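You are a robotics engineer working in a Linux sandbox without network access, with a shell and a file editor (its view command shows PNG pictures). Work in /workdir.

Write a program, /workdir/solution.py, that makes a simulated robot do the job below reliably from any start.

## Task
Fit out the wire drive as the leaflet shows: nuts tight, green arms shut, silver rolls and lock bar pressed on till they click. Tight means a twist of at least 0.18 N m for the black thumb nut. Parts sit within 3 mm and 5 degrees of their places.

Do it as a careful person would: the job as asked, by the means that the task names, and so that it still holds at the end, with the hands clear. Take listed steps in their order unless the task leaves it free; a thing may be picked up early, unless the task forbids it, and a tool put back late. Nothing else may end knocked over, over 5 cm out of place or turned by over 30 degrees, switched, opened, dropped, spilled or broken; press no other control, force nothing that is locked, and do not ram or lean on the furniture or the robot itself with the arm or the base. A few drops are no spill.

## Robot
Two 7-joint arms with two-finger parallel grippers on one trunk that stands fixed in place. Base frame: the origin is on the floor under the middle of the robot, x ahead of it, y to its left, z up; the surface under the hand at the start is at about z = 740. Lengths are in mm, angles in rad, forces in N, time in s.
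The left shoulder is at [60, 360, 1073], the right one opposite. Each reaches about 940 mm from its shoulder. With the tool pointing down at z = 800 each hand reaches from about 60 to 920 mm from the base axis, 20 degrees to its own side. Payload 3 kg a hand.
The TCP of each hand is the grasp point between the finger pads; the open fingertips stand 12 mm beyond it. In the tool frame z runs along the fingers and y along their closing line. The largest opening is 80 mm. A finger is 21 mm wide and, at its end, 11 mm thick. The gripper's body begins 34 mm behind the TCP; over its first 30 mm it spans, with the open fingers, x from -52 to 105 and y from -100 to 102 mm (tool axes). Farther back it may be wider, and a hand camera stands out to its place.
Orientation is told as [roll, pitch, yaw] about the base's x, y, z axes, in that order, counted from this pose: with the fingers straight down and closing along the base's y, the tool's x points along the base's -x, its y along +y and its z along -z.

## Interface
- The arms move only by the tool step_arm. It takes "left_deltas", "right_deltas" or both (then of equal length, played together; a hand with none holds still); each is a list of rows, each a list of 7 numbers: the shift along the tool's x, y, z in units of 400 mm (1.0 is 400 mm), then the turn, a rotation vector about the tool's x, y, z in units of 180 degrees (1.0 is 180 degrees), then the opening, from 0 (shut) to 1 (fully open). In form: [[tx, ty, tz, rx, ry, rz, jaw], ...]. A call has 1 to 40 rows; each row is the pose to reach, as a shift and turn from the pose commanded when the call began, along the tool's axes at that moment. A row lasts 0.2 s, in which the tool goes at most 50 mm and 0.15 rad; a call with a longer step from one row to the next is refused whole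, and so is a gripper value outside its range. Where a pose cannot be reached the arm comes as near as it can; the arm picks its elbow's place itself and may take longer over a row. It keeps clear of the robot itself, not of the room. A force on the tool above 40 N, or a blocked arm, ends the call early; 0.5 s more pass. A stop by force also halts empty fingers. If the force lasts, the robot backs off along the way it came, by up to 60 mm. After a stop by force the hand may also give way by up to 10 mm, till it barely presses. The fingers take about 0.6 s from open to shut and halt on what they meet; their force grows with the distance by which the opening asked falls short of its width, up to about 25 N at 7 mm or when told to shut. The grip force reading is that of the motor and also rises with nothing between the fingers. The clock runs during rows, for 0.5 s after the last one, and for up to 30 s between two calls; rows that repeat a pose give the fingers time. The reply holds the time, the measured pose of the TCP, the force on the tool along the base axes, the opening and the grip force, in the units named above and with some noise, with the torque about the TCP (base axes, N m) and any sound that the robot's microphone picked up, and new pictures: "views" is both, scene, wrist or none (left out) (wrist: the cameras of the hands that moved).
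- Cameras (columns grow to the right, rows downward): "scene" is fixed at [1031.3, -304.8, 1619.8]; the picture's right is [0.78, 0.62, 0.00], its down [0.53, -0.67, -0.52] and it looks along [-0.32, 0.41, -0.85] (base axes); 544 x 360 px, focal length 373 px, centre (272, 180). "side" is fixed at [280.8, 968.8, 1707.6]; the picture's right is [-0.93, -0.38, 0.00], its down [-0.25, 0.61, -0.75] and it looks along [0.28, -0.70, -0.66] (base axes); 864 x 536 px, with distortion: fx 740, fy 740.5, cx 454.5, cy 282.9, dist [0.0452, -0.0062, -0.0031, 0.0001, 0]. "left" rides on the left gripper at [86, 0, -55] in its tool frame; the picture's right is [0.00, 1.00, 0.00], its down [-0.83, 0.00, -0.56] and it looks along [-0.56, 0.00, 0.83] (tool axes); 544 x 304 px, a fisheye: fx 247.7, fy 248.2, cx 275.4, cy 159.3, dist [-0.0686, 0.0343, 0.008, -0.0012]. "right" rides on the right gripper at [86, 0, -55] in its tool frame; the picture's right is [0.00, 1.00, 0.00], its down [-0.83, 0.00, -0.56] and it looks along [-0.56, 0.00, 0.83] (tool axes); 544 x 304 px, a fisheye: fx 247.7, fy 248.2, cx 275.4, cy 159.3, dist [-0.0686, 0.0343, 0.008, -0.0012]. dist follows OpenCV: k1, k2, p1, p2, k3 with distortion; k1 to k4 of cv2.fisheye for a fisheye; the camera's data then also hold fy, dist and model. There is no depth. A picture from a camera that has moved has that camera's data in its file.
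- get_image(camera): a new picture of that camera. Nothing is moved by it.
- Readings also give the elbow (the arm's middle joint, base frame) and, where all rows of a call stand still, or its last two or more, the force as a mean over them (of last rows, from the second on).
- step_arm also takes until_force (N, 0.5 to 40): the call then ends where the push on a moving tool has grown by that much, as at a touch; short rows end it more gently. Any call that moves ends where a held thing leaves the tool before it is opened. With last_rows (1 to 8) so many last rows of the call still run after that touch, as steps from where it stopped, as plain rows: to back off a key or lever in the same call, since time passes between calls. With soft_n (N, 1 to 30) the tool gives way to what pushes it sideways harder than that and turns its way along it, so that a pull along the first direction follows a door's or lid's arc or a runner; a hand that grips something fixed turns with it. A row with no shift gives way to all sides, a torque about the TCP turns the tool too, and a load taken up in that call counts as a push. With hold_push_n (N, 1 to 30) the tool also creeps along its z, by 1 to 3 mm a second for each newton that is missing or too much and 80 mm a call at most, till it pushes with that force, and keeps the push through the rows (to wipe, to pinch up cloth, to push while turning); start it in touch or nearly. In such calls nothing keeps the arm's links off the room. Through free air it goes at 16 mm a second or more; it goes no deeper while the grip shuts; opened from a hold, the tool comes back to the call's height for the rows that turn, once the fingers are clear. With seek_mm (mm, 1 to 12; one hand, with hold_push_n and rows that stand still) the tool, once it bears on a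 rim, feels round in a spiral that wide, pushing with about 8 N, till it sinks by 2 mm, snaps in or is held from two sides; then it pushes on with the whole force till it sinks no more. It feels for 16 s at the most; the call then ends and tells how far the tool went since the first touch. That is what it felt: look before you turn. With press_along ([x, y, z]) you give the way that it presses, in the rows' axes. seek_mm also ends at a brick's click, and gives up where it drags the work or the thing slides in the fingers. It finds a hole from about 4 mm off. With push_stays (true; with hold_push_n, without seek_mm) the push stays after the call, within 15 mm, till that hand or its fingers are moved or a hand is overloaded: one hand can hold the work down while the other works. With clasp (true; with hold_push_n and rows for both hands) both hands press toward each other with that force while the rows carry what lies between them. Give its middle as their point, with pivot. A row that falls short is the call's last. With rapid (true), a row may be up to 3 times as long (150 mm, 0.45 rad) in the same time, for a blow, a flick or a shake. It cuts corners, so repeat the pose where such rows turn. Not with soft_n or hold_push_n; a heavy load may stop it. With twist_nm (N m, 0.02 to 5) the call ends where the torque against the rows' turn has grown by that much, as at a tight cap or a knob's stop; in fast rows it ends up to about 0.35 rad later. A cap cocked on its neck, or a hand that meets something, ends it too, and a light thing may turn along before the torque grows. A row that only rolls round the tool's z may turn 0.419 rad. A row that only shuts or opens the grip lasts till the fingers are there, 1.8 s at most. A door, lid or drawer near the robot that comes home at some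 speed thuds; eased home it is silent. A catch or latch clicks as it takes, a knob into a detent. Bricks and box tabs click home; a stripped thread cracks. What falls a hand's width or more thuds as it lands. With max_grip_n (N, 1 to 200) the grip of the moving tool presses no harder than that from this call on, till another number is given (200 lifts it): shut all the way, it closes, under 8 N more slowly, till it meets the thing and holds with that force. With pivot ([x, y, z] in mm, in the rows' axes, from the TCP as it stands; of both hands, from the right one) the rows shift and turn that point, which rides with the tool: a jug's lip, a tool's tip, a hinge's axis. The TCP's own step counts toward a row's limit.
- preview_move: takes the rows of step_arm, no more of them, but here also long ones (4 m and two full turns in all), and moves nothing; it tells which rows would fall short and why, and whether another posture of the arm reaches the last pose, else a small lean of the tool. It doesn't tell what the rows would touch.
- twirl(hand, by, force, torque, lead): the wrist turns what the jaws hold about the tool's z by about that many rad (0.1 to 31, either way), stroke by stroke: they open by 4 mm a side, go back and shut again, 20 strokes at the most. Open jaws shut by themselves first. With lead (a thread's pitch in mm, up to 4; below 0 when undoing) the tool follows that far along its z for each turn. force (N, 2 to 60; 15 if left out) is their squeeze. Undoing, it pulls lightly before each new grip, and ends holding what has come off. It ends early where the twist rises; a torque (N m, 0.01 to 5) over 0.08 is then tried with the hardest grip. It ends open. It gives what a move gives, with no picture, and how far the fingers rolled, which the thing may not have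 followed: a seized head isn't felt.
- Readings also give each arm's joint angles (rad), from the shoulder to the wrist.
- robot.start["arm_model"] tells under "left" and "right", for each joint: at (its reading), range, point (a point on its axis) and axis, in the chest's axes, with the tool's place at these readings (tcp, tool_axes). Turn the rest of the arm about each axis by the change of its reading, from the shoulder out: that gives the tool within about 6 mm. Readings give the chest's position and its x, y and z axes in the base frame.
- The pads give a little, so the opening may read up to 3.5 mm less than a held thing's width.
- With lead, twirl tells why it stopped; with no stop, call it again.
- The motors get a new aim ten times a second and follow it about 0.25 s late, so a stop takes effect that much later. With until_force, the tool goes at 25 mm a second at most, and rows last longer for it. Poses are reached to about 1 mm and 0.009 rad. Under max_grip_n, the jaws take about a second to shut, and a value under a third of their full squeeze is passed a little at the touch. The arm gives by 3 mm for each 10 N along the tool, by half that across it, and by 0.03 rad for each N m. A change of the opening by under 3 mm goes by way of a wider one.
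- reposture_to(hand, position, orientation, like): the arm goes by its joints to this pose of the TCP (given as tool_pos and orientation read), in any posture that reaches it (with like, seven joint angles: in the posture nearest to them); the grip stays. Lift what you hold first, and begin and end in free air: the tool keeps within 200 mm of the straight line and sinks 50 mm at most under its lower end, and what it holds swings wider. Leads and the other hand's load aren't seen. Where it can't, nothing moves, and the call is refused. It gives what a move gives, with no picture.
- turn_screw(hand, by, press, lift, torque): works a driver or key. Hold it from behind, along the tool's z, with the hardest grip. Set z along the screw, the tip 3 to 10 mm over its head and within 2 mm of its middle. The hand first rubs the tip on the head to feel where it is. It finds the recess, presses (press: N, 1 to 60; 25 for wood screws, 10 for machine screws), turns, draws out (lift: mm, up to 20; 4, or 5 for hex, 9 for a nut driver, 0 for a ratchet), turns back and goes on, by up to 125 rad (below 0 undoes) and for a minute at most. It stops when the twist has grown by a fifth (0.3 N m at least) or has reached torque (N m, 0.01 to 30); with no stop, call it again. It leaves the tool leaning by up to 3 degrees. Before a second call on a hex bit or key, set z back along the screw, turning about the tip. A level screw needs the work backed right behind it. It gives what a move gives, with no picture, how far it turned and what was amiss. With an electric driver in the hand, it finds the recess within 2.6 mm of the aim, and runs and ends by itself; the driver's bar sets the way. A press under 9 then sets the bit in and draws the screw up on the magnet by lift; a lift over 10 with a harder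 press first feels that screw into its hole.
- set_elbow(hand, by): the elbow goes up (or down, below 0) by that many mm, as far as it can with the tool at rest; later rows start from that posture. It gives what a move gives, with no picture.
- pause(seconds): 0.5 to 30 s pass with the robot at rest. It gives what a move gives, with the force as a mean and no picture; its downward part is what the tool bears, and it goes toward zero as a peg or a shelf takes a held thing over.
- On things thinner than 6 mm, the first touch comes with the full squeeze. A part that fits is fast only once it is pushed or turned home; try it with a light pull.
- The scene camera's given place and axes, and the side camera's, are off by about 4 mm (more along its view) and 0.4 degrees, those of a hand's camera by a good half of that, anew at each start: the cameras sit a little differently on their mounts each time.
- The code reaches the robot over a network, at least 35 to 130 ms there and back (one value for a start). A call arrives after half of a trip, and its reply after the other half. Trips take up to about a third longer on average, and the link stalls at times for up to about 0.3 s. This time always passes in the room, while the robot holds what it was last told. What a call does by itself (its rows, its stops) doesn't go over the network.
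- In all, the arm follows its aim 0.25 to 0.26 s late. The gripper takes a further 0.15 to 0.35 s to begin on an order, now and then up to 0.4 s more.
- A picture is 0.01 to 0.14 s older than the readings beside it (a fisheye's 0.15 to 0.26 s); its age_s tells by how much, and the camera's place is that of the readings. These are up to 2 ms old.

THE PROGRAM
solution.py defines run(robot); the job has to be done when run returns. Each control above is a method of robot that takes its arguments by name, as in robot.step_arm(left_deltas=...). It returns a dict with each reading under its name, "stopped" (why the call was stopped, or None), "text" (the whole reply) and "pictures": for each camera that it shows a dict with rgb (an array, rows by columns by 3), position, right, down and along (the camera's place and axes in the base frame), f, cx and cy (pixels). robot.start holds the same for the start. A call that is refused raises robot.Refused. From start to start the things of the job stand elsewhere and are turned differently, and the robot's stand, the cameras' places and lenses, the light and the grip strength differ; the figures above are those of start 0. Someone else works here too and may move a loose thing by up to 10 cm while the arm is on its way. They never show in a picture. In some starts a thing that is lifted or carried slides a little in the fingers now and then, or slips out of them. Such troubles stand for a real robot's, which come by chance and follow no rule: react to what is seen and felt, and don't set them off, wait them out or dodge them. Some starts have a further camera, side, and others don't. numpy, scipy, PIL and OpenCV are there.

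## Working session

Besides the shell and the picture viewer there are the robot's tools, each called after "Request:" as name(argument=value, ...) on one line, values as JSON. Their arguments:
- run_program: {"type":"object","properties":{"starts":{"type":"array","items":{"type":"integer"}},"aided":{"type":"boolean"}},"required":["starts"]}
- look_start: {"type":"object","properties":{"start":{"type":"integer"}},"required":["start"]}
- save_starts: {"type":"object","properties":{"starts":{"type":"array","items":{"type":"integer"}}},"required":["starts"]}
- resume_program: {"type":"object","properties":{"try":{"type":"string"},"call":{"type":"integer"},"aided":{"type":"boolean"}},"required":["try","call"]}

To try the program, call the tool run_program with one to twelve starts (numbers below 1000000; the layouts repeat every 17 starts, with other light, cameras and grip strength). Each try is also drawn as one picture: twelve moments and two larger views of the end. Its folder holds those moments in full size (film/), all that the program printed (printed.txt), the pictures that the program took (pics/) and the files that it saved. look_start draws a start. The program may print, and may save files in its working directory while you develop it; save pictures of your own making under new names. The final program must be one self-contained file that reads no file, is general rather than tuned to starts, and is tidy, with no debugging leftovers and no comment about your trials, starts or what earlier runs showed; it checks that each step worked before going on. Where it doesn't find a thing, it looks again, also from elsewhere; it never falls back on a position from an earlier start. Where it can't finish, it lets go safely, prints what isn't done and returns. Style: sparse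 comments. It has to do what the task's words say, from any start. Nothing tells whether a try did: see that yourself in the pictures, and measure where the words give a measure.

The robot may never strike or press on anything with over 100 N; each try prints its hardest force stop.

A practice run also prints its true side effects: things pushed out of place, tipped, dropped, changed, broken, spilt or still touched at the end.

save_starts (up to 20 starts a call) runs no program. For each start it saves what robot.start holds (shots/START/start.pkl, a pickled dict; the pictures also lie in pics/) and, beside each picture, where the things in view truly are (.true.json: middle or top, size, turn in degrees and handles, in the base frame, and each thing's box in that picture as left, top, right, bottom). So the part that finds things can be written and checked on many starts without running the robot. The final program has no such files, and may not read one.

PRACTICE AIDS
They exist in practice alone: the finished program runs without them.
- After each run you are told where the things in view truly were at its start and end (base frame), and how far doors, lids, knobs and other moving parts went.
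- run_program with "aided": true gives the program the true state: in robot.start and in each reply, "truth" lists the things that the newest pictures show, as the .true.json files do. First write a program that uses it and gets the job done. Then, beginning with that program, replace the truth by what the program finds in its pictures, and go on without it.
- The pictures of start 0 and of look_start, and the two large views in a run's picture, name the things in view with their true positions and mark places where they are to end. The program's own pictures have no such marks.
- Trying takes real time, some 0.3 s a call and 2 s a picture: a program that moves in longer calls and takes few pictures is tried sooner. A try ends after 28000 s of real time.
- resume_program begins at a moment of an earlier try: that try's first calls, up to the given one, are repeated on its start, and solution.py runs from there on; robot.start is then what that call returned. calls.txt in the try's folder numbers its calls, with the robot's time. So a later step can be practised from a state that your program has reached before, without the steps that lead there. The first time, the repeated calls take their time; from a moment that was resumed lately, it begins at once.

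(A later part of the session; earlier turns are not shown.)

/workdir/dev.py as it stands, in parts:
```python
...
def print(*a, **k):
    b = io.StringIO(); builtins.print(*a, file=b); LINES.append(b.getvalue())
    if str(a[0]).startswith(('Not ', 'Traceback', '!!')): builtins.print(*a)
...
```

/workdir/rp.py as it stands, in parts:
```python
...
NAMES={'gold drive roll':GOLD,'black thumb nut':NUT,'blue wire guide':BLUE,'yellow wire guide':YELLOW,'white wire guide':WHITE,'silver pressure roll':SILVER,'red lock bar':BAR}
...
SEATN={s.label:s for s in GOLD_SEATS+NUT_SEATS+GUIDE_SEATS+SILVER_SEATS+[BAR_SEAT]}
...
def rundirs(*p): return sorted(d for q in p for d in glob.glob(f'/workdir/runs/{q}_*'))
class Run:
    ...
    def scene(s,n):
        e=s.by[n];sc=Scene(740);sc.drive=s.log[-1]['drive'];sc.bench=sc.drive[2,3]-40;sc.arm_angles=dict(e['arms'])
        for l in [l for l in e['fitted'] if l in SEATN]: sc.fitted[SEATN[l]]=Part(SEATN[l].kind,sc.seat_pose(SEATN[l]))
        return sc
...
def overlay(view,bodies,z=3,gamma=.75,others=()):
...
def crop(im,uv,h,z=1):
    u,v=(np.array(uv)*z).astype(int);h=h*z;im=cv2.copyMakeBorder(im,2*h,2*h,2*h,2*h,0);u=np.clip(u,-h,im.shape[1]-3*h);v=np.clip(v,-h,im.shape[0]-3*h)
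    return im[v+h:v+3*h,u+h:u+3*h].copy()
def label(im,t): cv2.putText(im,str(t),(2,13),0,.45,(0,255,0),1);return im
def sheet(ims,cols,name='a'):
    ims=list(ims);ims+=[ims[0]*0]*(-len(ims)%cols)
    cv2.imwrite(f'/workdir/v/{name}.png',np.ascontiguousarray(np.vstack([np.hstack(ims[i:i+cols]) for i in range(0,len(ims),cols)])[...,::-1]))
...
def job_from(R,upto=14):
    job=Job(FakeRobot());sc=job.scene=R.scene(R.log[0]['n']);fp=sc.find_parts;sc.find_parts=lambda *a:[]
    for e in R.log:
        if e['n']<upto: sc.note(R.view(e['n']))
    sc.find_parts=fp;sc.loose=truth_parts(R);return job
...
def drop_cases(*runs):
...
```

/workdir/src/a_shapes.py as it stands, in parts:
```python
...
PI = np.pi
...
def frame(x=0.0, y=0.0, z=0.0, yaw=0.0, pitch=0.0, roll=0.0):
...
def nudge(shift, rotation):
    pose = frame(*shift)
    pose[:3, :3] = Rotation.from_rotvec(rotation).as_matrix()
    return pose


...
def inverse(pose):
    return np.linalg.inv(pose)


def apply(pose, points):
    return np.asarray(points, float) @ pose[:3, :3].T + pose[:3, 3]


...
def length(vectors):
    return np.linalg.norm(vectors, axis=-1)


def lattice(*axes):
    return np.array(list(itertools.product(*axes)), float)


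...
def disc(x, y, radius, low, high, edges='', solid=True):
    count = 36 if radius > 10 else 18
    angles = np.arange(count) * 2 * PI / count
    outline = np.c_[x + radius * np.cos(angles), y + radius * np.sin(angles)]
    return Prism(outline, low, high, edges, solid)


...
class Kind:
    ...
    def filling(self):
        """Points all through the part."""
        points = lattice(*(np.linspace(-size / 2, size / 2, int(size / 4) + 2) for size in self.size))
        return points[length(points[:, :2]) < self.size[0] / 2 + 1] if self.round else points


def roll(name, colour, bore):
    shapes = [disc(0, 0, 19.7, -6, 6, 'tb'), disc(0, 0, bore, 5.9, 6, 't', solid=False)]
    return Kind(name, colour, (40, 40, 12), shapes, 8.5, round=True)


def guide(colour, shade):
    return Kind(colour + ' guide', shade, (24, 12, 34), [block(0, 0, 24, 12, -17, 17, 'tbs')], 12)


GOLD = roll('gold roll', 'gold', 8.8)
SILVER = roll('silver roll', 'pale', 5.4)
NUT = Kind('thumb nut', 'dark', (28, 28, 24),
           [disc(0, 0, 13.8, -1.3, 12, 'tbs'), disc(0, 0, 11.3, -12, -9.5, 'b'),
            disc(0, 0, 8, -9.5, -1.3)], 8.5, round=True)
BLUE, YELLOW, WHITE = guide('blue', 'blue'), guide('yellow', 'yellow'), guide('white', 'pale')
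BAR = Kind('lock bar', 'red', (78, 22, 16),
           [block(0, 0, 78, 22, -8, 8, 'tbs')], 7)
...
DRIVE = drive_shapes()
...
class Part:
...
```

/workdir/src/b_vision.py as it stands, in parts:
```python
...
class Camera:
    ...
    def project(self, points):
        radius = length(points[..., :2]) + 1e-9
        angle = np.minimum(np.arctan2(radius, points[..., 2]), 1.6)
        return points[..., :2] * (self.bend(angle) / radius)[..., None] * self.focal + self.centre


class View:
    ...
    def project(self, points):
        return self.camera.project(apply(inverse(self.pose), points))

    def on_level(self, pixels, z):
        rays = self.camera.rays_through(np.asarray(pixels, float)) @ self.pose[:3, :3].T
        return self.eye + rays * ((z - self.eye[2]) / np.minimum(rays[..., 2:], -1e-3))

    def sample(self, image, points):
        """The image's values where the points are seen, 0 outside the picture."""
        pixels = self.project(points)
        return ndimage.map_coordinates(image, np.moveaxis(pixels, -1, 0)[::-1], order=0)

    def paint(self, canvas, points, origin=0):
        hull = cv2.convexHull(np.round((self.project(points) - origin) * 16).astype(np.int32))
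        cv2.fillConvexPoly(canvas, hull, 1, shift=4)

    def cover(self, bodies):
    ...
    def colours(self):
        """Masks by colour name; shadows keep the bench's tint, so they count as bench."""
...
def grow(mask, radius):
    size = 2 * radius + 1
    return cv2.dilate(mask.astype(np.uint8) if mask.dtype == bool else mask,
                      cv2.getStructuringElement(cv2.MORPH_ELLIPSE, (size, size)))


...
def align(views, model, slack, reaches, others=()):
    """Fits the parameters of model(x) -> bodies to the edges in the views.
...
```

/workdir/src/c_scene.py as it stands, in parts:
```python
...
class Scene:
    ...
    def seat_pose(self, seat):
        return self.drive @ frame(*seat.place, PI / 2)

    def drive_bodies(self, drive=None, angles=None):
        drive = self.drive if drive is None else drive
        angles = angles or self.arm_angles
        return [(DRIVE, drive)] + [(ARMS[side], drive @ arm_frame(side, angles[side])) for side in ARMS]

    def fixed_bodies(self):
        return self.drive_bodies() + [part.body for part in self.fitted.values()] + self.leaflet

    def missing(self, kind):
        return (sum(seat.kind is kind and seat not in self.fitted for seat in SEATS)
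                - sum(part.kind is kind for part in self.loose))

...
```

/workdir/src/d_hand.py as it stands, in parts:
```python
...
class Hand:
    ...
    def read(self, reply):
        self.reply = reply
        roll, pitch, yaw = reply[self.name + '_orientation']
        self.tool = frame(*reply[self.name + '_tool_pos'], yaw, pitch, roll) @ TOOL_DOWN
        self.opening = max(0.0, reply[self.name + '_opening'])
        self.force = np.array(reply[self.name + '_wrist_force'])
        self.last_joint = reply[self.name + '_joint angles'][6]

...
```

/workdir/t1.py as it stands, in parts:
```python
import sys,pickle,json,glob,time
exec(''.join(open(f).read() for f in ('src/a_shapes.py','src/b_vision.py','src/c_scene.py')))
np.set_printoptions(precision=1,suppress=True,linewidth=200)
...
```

View /workdir/v/a.png

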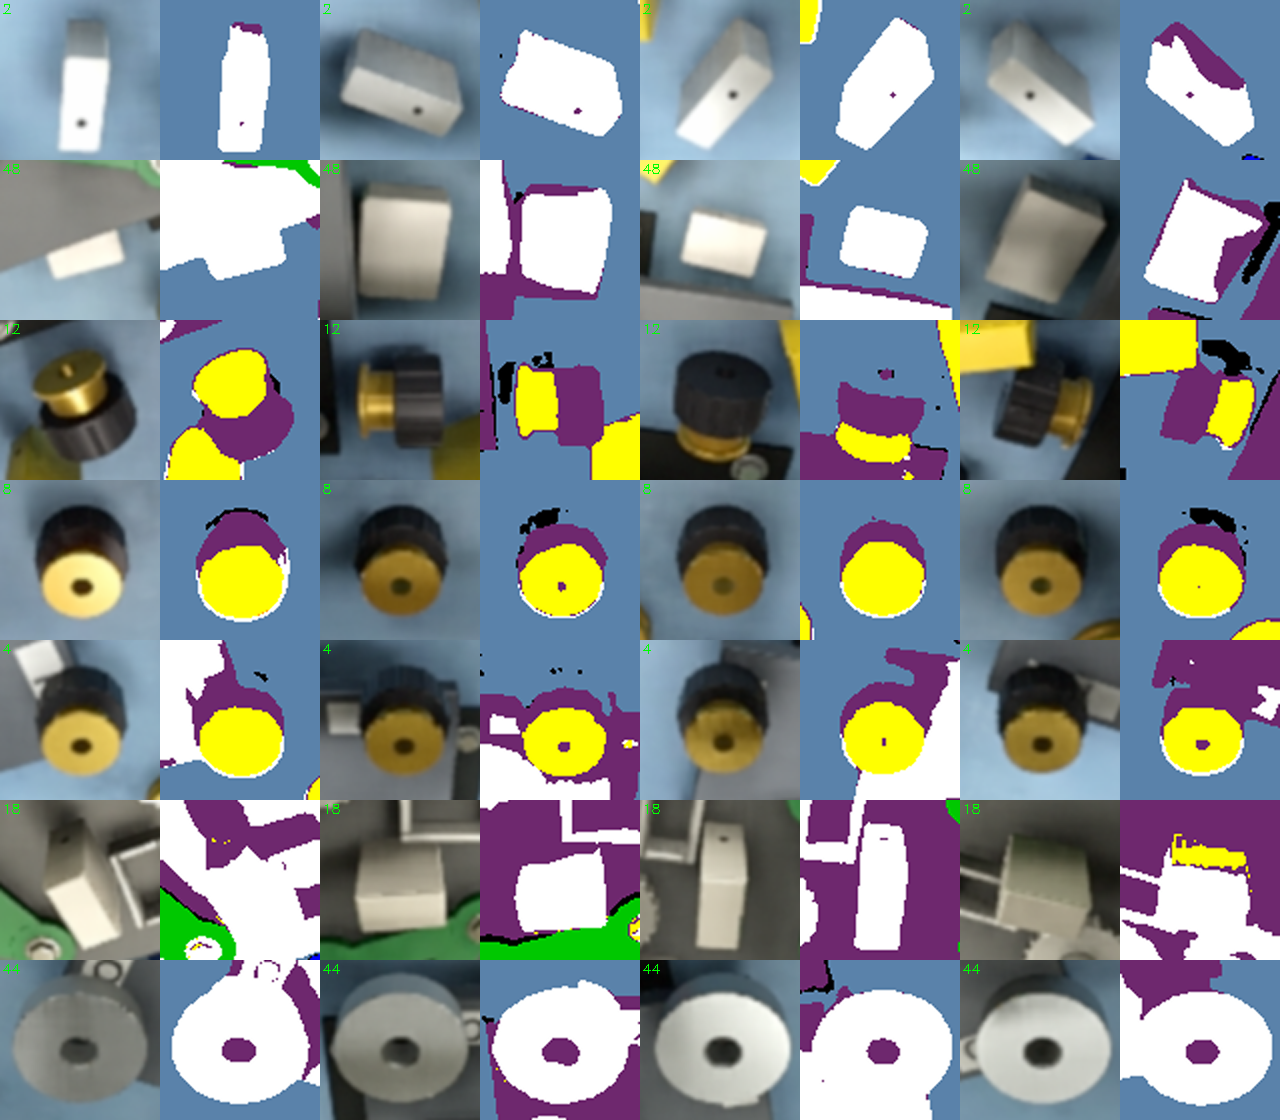

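```bash
cd /workdir && python3 - <<'E'
import re
p='src/a_shapes.py';s=open(p).read()
s=s.replace('''        points = lattice(*(np.linspace(-size / 2, size / 2, int(size / 4) + 2) for size in self.size))
        return points[length(points[:, :2]) < self.size[0] / 2 + 1] if self.round else points
''','''        points = lattice(*(np.linspace(-size / 2, size / 2, int(size / 4) + 2) for size in self.size))
        return points[length(points[:, :2]) < self.size[0] / 2 + 1] if self.round else points

    @property
    def coats(self):
        """The colour of each solid."""
        return [self.colour, 'gold', 'gold'] if self is NUT else [self.colour]
''')
open(p,'w').write(s)
E
cat > src/c_stray.py <<'E'


# ---------------------------------------------------------------- parts that have fallen

LYING = [frame(), frame(roll=PI), frame(pitch=PI / 2), frame(roll=PI / 2)]
HOLE_HEIGHT = -5


def turned(pose, shift, rotation):
    """The pose shifted, and turned about its own middle, along the base's axes."""
    result = nudge((0, 0, 0), rotation) @ pose
    result[:3, 3] = pose[:3, 3] + shift
    return result


def laid_down(kind, pose, level):
    """The nearest pose in which the part lies flat at this level."""
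    up = pose[2, :3]
    axis = np.argmax(np.abs(up))
    face = np.eye(3)[axis] * np.sign(up[axis])
    if kind.round:
        face = np.array([0, 0, np.sign(up[2])]) if abs(up[2]) > 0.7 else up * [1, 1, 0]
    rotation = Rotation.align_vectors([(0, 0, 1)], [pose[:3, :3] @ face])[0].as_rotvec()
    flat = turned(pose, 0, rotation)
    flat[2, 3] += level - apply(flat, kind.corners)[:, 2].min()
    return flat


class Evidence:
    """What a view tells of a part in an unknown pose: pixels count for it or against it."""

    def __init__(self, scene, view, kind):
        self.view, self.kind = view, kind
        masks, light = view.colours(), view.image.mean(2)
        drive = grow(view.cover(scene.drive_bodies()), 2) > 0
        plate = (view.cover([(DRIVE[:1], scene.drive)]) > 0) & view.clear
        known = grow(view.cover([part.body for part in scene.parts()] + scene.leaflet), 2) > 0
        bench = light[masks['bench']]
        masks['dark'] |= light < 0.3 * np.median(bench if bench.size else light)
        grey = np.median(light[plate]) if plate.any() else 0
        masks['dark'] &= ~drive | plate & (light < 0.5 * grey)
        masks['pale'] &= ~drive | plate & (light > 1.3 * grey)
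        against = np.where(plate, -0.6, np.where(drive, -0.2, -1.0))
        self.weights = {colour: np.float32(np.where(masks[colour], 1, against) * (view.clear & ~known))
                        for colour in kind.coats}
        self.votes = np.max(list(self.weights.values()), 0)
        self.beside = masks['bench'] | drive

    def spots(self, level):
        """Places of blobs that could be the part."""
        labels, count = ndimage.label(ndimage.binary_opening(self.votes > 0, iterations=2))
        for blob in (labels == k + 1 for k in range(count)):
            spot = self.view.on_level(np.argwhere(blob).mean(0)[::-1], level)
            distance = length(spot - self.view.eye)
            area = blob.sum() * (distance / self.view.camera.focal[0]) ** 2
            rim = (grow(blob, 6) > grow(blob, 2)) & self.view.clear
            if distance < 420 and 150 < area < 3 * np.prod(sorted(self.kind.size)[1:]):
                if self.beside[rim].mean() > 0.5:
                    yield spot

    def support(self, pose):
        """The sum of the weights under the part's silhouette, and its area, both in mm2."""
        eye = apply(inverse(pose), self.view.eye)
        layers = sorted(zip(self.kind.shapes, self.kind.coats),
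                        key=lambda layer: abs((layer[0].low + layer[0].high) / 2 - eye[2]))
        origin = np.round(self.view.project(pose[:3, 3])) - 80
        taken, total = np.zeros((161, 161), np.uint8), 0.0
        for shape, colour in layers:
            before = taken.copy()
            self.view.paint(taken, apply(pose, shape.corners), origin)
            rows, cols = np.nonzero(taken > before)
            total += ndimage.map_coordinates(self.weights[colour], [rows + origin[1], cols + origin[0]], order=0).sum()
        return np.array([total, taken.sum()]) * (length(eye) / self.view.camera.focal[0]) ** 2


def climb(merit, pose, steps):
    best = merit(pose)
    for shift, turn in steps:
        moves = [move for move in np.diag(np.repeat([shift, turn], 3)) if move.any()]
        for _ in range(8):
            start = best
            for move, sign in itertools.product(moves, (1, -1)):
                trial = turned(pose, sign * move[:3], sign * move[3:])
                if (value := merit(trial)) > best:
                    best, pose = value, trial
            if best == start:
                break
    return best, pose


def foot_first(views, pose):
    """Turns a guide's pose end for end if its wire hole shows at the other end."""
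    def holes(pose):
        total = 0
        for view, side in itertools.product(views, (1, -1)):
            hole = apply(pose, (12 * side, 0, HOLE_HEIGHT))
            facing = side * pose[:3, 0] @ (view.eye - hole) / length(view.eye - hole)
            light = np.log(view.image.mean(2) + 3)
            dots = cv2.morphologyEx(light, cv2.MORPH_BLACKHAT, np.ones((7, 7)))
            total += (facing > 0.2) * view.sample(grow(dots, 2) * view.clear, hole[None])[0]
        return total

    return max(pose, pose @ frame(roll=PI), key=holes)


def fit_stray(scene, views, kind, spot):
    """The best pose for a part that lies anyhow near the spot."""
    clues = [Evidence(scene, view, kind) for view in views]
    grid = lattice(range(-45, 46, 3), range(-45, 46, 3), range(6, 76, 3)) + [*spot[:2], scene.bench]
    votes = sum(clue.view.sample(cv2.blur(clue.votes, (15, 15)), grid) for clue in clues)
    middle = grid[np.argmax(ndimage.uniform_filter(votes.reshape(31, 31, -1), 3))]

    def merit(pose):
        return sum(clue.support(pose)[0] for clue in clues)

    if kind.round:
        starts = LYING[:1 + (kind is NUT)] + [frame(yaw=k * PI / 4) @ LYING[2] for k in range(8 if kind is NUT else 4)]
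    else:
        starts = [frame(yaw=k * PI / 4) @ lying for k in range(4) for lying in (LYING[0], *LYING[2:])]
    rough = [climb(merit, frame(*middle) @ start, [(5, 0), (3, 0.3)]) for start in starts]
    others = scene.fixed_bodies() + [part.body for part in scene.loose]
    fits = []
    for _, pose in sorted(rough, key=lambda found: -found[0])[:4]:
        _, pose = climb(merit, pose, [(2, 0.15), (1, 0.07)])
        flat = laid_down(kind, pose, scene.bench)
        for pose, free, bonus in ((pose, 1, 0), (flat, 1e-3, 0.06))[:1 + (abs(flat[2, 3] - pose[2, 3]) < 7)]:
            x, share = align(views, lambda x: [(kind.shapes, turned(pose, x[:3], x[3:]))],
                             np.array([3, 3, 3 * free, 0.2 * free, 0.2 * free, 0.2]), (5, 3, 2), others)
            pose = turned(pose, x[:3], x[3:])
            total, area = sum(clue.support(pose) for clue in clues)
            fits.append(Part(kind, pose, (total / area + share) / 2 + bonus))
            DEBUG.append((total / area, share, bonus))
    best = max(fits, key=lambda part: part.score)
    if kind in GUIDES:
        best.pose = foot_first(views, best.pose)
    return best
DEBUG = []
E
python3 - <<'E'
p='/workdir/src/a_shapes.py';s=open(p).read()
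s=s.replace("BLUE, YELLOW, WHITE = guide('blue', 'blue'),","GUIDES = BLUE, YELLOW, WHITE = guide('blue', 'blue'),")
open(p,'w').write(s)
p='/workdir/src/c_scene.py';s=open(p).read()
s=s.replace('''    def missing(self, kind):''','''    def parts(self):
        return self.loose + list(self.fitted.values())

    def missing(self, kind):''')
open(p,'w').write(s)
E
cat > t17.py <<'E'
from rp import *
from multiprocessing import Pool
C=drop_cases('024')
def others(R,ns,c):
    T={}
    for n in ns:
        for t in R.by[n]['truth']:
            if t['name'] in NAMES and length(c-t['centre'])>3: T[tuple(np.round(np.array(t['centre'])/3))]=t
    out=[]
    for t in T.values():
        k=NAMES[t['name']]
        if t['tilt'] in (0,180): out.append(Part(k,frame(*t['centre'],np.radians(t['yaw']))))
        else: out.append(Part(Kind('junk','x',(30,30,30),[disc(0,0,max(k.size)/2,-10,10)],0),frame(*t['centre'])))
    return out
def one(i):
    R,k,c,t,ns=C[i]
    sc=R.scene(ns[0]);sc.loose=others(R,ns,c);vs=[R.view(n) for n in ns]
    t0=time.time();DEBUG.clear()
    p=fit_stray(sc,vs,k,c+[12,-9,0])
    d=max(DEBUG,key=lambda d:(d[0]+d[1])/2+d[2])
    tilt=np.degrees(np.arccos(np.clip(p.pose[2,2],-1,1)))
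    sym=k in (GOLD,SILVER,BAR)
    dt=abs(tilt-t['tilt']);dt=min(dt,abs(180-tilt-t['tilt'])) if sym else dt
    bad=length(p.centre-c)>3 or dt>8
    txt=f"{i} {k.name} z{c[2]:.0f} e{np.round(p.centre-c,1)} t{tilt:.0f}/{t['tilt']} s{p.score:.2f} {np.round(d,2)} {time.time()-t0:.0f}s"+(' BAD' if bad else '')
    return txt,bad,[label(crop(overlay(v,[p.body],2),v.project(c),40,2),i) for v in vs[:4]]
if __name__=='__main__':
    I=list(map(int,sys.argv[1:])) or range(len(C))
    res=Pool(2).map(one,I,1)
    for r in res: print(r[0])
    ims=[im for r in res if r[1] or sys.argv[1:] for im in r[2]]
    if ims: sheet(ims,8)
E
OMP_NUM_THREADS=1 OPENBLAS_NUM_THREADS=1 timeout 570 python3 t17.py 2 48 12 8 4 18 44 15
```

```text
2 white guide z752 e[ 0.3  0.2 -0.7] t90/90 s0.75 [0.68 0.69 0.06] 10s
48 white guide z746 e[ 96.4 -49.   10.5] t117/90 s0.68 [0.99 0.36 0.  ] 8s BAD
12 thumb nut z754 e[-0.6 -0.3 -0.2] t90/90 s0.77 [0.76 0.66 0.06] 11s
8 thumb nut z752 e[0.1 0.1 0. ] t180/180 s0.93 [0.87 0.86 0.06] 12s
4 thumb nut z792 e[ 0.4  0.4 -0.7] t180/180 s0.82 [0.81 0.83 0.  ] 11s
18 white guide z797 e[-0.2 -0.1 -0.9] t0/0 s0.66 [0.51 0.81 0.  ] 5s
44 silver roll z786 e[-0.8 -0.1 -2. ] t139/0 s0.47 [0.48 0.45 0.  ] 5s BAD
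15 lock bar z791 e[-0.7  0.7  1.2] t90/90 s0.75 [0.85 0.65 0.  ] 9s
```

```bash
cd /workdir && python3 - <<'E'
s=open('t17.py').read()
s=s.replace("sc=R.scene(ns[0]);sc.loose","sc=R.scene(ns[0]);sc.leaflet=LEAF[R.dir];sc.loose")
s=s.replace("def others(","LEAF={R.dir:job_from(R).scene.leaflet for R in {c[0] for c in C}}\ndef others(")
open('t17.py','w').write(s)
E
OMP_NUM_THREADS=1 OPENBLAS_NUM_THREADS=1 timeout 570 python3 t17.py
```

```text
0 thumb nut z752 e[ 0.1 -0.2 -0.7] t0/0 s0.86 [0.79 0.81 0.06] 11s
1 blue guide z757 e[-0.3 -0.4 -0.7] t0/0 s0.76 [0.71 0.7  0.06] 6s
2 white guide z752 e[ 0.3  0.2 -0.7] t90/90 s0.75 [0.68 0.69 0.06] 8s
3 yellow guide z757 e[-0.4 -0.1 -0.7] t0/0 s0.79 [0.67 0.78 0.06] 7s
4 thumb nut z792 e[ 0.4  0.4 -0.7] t180/180 s0.82 [0.81 0.83 0.  ] 11s
5 gold roll z789 e[-0.3  0.1  0.5] t10/10 s0.84 [0.82 0.86 0.  ] 5s
6 silver roll z746 e[ 0.4  0.  -0.7] t180/0 s0.82 [0.64 0.87 0.06] 7s
7 lock bar z794 e[ 0.1  0.5 -0.9] t179/180 s0.89 [0.84 0.93 0.  ] 9s
8 thumb nut z752 e[0.1 0.1 0. ] t180/180 s0.93 [0.87 0.86 0.06] 14s
9 blue guide z746 e[0.1 0.3 0. ] t90/90 s0.84 [0.78 0.79 0.06] 8s
10 white guide z752 e[0.3 0.4 0. ] t90/90 s0.65 [0.45 0.73 0.06] 7s
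11 yellow guide z757 e[-0.1 -0.2  0. ] t0/0 s0.84 [0.8  0.76 0.06] 7s
12 thumb nut z754 e[-0.6 -0.3 -0.2] t90/90 s0.77 [0.76 0.66 0.06] 14s
13 gold roll z759 e[-0.2 -0.3  0.1] t177/3 s0.68 [0.44 0.93 0.  ] 7s
14 silver roll z790 e[27.4 17.1 -9.9] t3/168 s0.61 [0.5  0.72 0.  ] 4s BAD
15 lock bar z791 e[-0.7  0.7  1.2] t90/90 s0.75 [0.85 0.65 0.  ] 11s
16 thumb nut z776 e[ 0.5  0.  -0.2] t1/0 s0.57 [0.36 0.78 0.  ] 10s
17 blue guide z757 e[ 0.3 -0.1 -0.8] t180/180 s0.77 [0.72 0.69 0.06] 8s
18 white guide z797 e[-0.2 -0.1 -0.9] t0/0 s0.66 [0.51 0.81 0.  ] 6s
19 yellow guide z746 e[ 0.1 -0.5 -0.8] t90/90 s0.78 [0.67 0.77 0.06] 9s
20 gold roll z753 e[ 0.2 -0.4 -0.8] t23/22 s0.79 [0.68 0.89 0.  ] 7s
21 silver roll z786 e[ 0.8 -0.3 -0.7] t144/180 s0.37 [0.3  0.44 0.  ] 5s BAD
22 lock bar z748 e[-0.3 -0.4 -0.8] t0/0 s0.94 [0.8  0.95 0.06] 12s
23 thumb nut z752 e[ 0.6 -0.5  2. ] t0/0 s0.78 [0.79 0.64 0.06] 11s
24 blue guide z757 e[-0.1 -0.3  2. ] t0/0 s0.77 [0.73 0.68 0.06] 8s
25 white guide z757 e[ 0.4 -0.9  2. ] t0/0 s0.55 [0.38 0.6  0.06] 8s
26 yellow guide z757 e[ 0.8 -0.5  2. ] t0/0 s0.81 [0.79 0.72 0.06] 7s
27 thumb nut z792 e[ 0.4 -0.4  2.5] t1/0 s0.72 [0.74 0.7  0.  ] 10s
28 gold roll z746 e[-0.1 -0.2  2. ] t180/0 s0.87 [0.75 0.87 0.06] 7s
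29 silver roll z746 e[-0.6  0.1  2. ] t180/0 s0.86 [0.71 0.89 0.06] 7s
30 lock bar z751 e[-0.5  0.3  2. ] t90/90 s0.89 [0.88 0.78 0.06] 10s
31 thumb nut z797 e[0.2 0.4 0.2] t37/37 s0.77 [0.84 0.7  0.  ] 12s
32 blue guide z746 e[-0.4 -0.1  0.6] t90/90 s0.80 [0.76 0.72 0.06] 8s
33 white guide z757 e[0.1 0.  0.6] t0/0 s0.74 [0.64 0.72 0.06] 9s
34 yellow guide z769 e[-0.   0.   0.2] t1/0 s0.58 [0.39 0.77 0.  ] 7s
35 thumb nut z754 e[-0.1 -0.4  0.4] t90/90 s0.82 [0.8  0.72 0.06] 15s
36 gold roll z746 e[-0.2 -0.1  0.6] t180/0 s0.89 [0.75 0.92 0.06] 7s
37 silver roll z786 e[-0.3 -0.1  1. ] t1/180 s0.57 [0.31 0.83 0.  ] 6s
38 lock bar z748 e[-0.3 -0.5  0.6] t0/0 s0.89 [0.74 0.92 0.06] 12s
39 thumb nut z792 e[ 0.  -0.8 -1.7] t2/0 s0.52 [0.61 0.44 0.  ] 14s
40 blue guide z757 e[-0.6 -0.  -1.1] t0/0 s0.75 [0.71 0.66 0.06] 9s
41 white guide z797 e[ 0.2 -0.3 -1.9] t0/0 s0.63 [0.52 0.75 0.  ] 8s
42 yellow guide z746 e[-0.1  0.1 -1.1] t90/90 s0.86 [0.89 0.71 0.06] 11s
43 thumb nut z752 e[-0.2  0.2 -1.1] t180/180 s0.86 [0.85 0.74 0.06] 14s
44 silver roll z786 e[-0.8 -0.1 -2. ] t139/0 s0.47 [0.48 0.45 0.  ] 6s BAD
45 lock bar z748 e[-0.1 -0.2 -1.1] t0/180 s0.92 [0.83 0.9  0.06] 14s
46 thumb nut z752 e[-0.   0.2 -0.5] t0/0 s0.88 [0.85 0.79 0.06] 15s
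47 blue guide z757 e[-0.  -0.1 -0.5] t0/0 s0.62 [0.48 0.64 0.06] 9s
48 white guide z746 e[ 0.2 -0.2 -0.5] t90/90 s0.76 [0.58 0.82 0.06] 9s
49 gold roll z746 e[-0.2  0.1 -0.5] t180/180 s0.87 [0.72 0.91 0.06] 9s
50 silver roll z746 e[-0.2 -0.  -0.5] t180/0 s0.83 [0.68 0.86 0.06] 8s
```

```bash
cd /workdir && cat > t18.py <<'E'
from rp import *
import collections
from multiprocessing import Pool
def fit_seated(sc,view,seat,dz):
    home=sc.seat_pose(seat);home[2,3]+=dz
    others=sc.drive_bodies()+[p.body for s,p in sc.fitted.items() if s is not seat]
    x,share=align([view],lambda x:[(seat.kind.shapes,turned(home,x,(0,0,0)))],np.array([1.,1,3]),(4,2.5,2),others)
    return np.r_[x,share]
def one(d):
    R=Run(d);out=[]
    for e in R.log:
        if e['where'].endswith('fit>view>stay') and e['ctx'] in SEATN:
            seat=SEATN[e['ctx']];sc=R.scene(e['n']);v=R.view(e['n'])
            out.append((seat.label,d[-2:],e['n'],fit_seated(sc,v,seat,0),fit_seated(sc,v,seat,-6),fit_seated(sc,v,seat,-10)))
    return out
if __name__=='__main__':
    E=collections.defaultdict(list)
    for o in Pool(2).map(one,rundirs('021'),1):
        for r in o: E[r[0]].append(r[3:])
    for k,a in E.items():
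        a=np.array(a);print(k,len(a),'ok: max|x|',abs(a[:,0,:3]).max(0),'share',np.percentile(a[:,0,3],[0,50]),'| -6: z',np.percentile(a[:,1,2],[0,50,100]),'sh',np.percentile(a[:,1,3],[50,100]),'| -10: z',np.percentile(a[:,2,2],[0,50,100]),'sh',np.percentile(a[:,2,3],[50,100]))
E
OMP_NUM_THREADS=1 OPENBLAS_NUM_THREADS=1 timeout 570 python3 t18.py
```

```text
left gold roll 12 ok: max|x| [0.69 0.96 1.04] share [0.69 0.77] | -6: z [-0.46  1.49  2.51] sh [0.4  0.57] | -10: z [-1.85 -1.18 -0.4 ] sh [0.49 0.6 ]
right gold roll 11 ok: max|x| [0.67 1.23 0.93] share [0.74 0.76] | -6: z [-0.81  1.24  2.21] sh [0.41 0.47] | -10: z [-3.08 -1.1   0.11] sh [0.49 0.54]
left thumb nut 11 ok: max|x| [0.58 0.53 0.62] share [0.75 0.83] | -6: z [-0.96 -0.24  0.75] sh [0.38 0.46] | -10: z [-3.62 -3.02 -2.54] sh [0.54 0.63]
right thumb nut 11 ok: max|x| [0.41 0.63 0.58] share [0.77 0.82] | -6: z [-1.43 -0.19  0.85] sh [0.37 0.41] | -10: z [-3.68 -3.04 -2.45] sh [0.52 0.56]
blue guide 11 ok: max|x| [0.55 0.79 1.17] share [0.71 0.81] | -6: z [-0.16  1.47  5.79] sh [0.67 0.76] | -10: z [0.56 4.   6.06] sh [0.67 0.76]
white guide 11 ok: max|x| [0.41 1.59 1.45] share [0.8  0.89] | -6: z [-1.29  0.95  4.16] sh [0.82 0.89] | -10: z [0.21 2.56 4.95] sh [0.8 0.9]
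yellow guide 11 ok: max|x| [0.46 1.02 1.27] share [0.75 0.95] | -6: z [-0.93  2.18  5.96] sh [0.78 0.92] | -10: z [2.27 3.69 5.67] sh [0.75 0.88]
left silver roll 9 ok: max|x| [0.86 0.58 1.71] share [0.89 0.93] | -6: z [-0.77  0.92  6.82] sh [0.35 0.69] | -10: z [-2.29 -1.86  2.86] sh [0.32 0.52]
right silver roll 6 ok: max|x| [0.77 0.76 1.53] share [0.9  0.93] | -6: z [0.08 0.87 6.55] sh [0.35 0.97] | -10: z [-1.98 -1.26  1.21] sh [0.36 0.51]
lock bar 6 ok: max|x| [0.23 1.21 0.85] share [0.99 1.  ] | -6: z [5.08 5.49 5.89] sh [1. 1.] | -10: z [6.21 9.45 9.86] sh [1. 1.]
```

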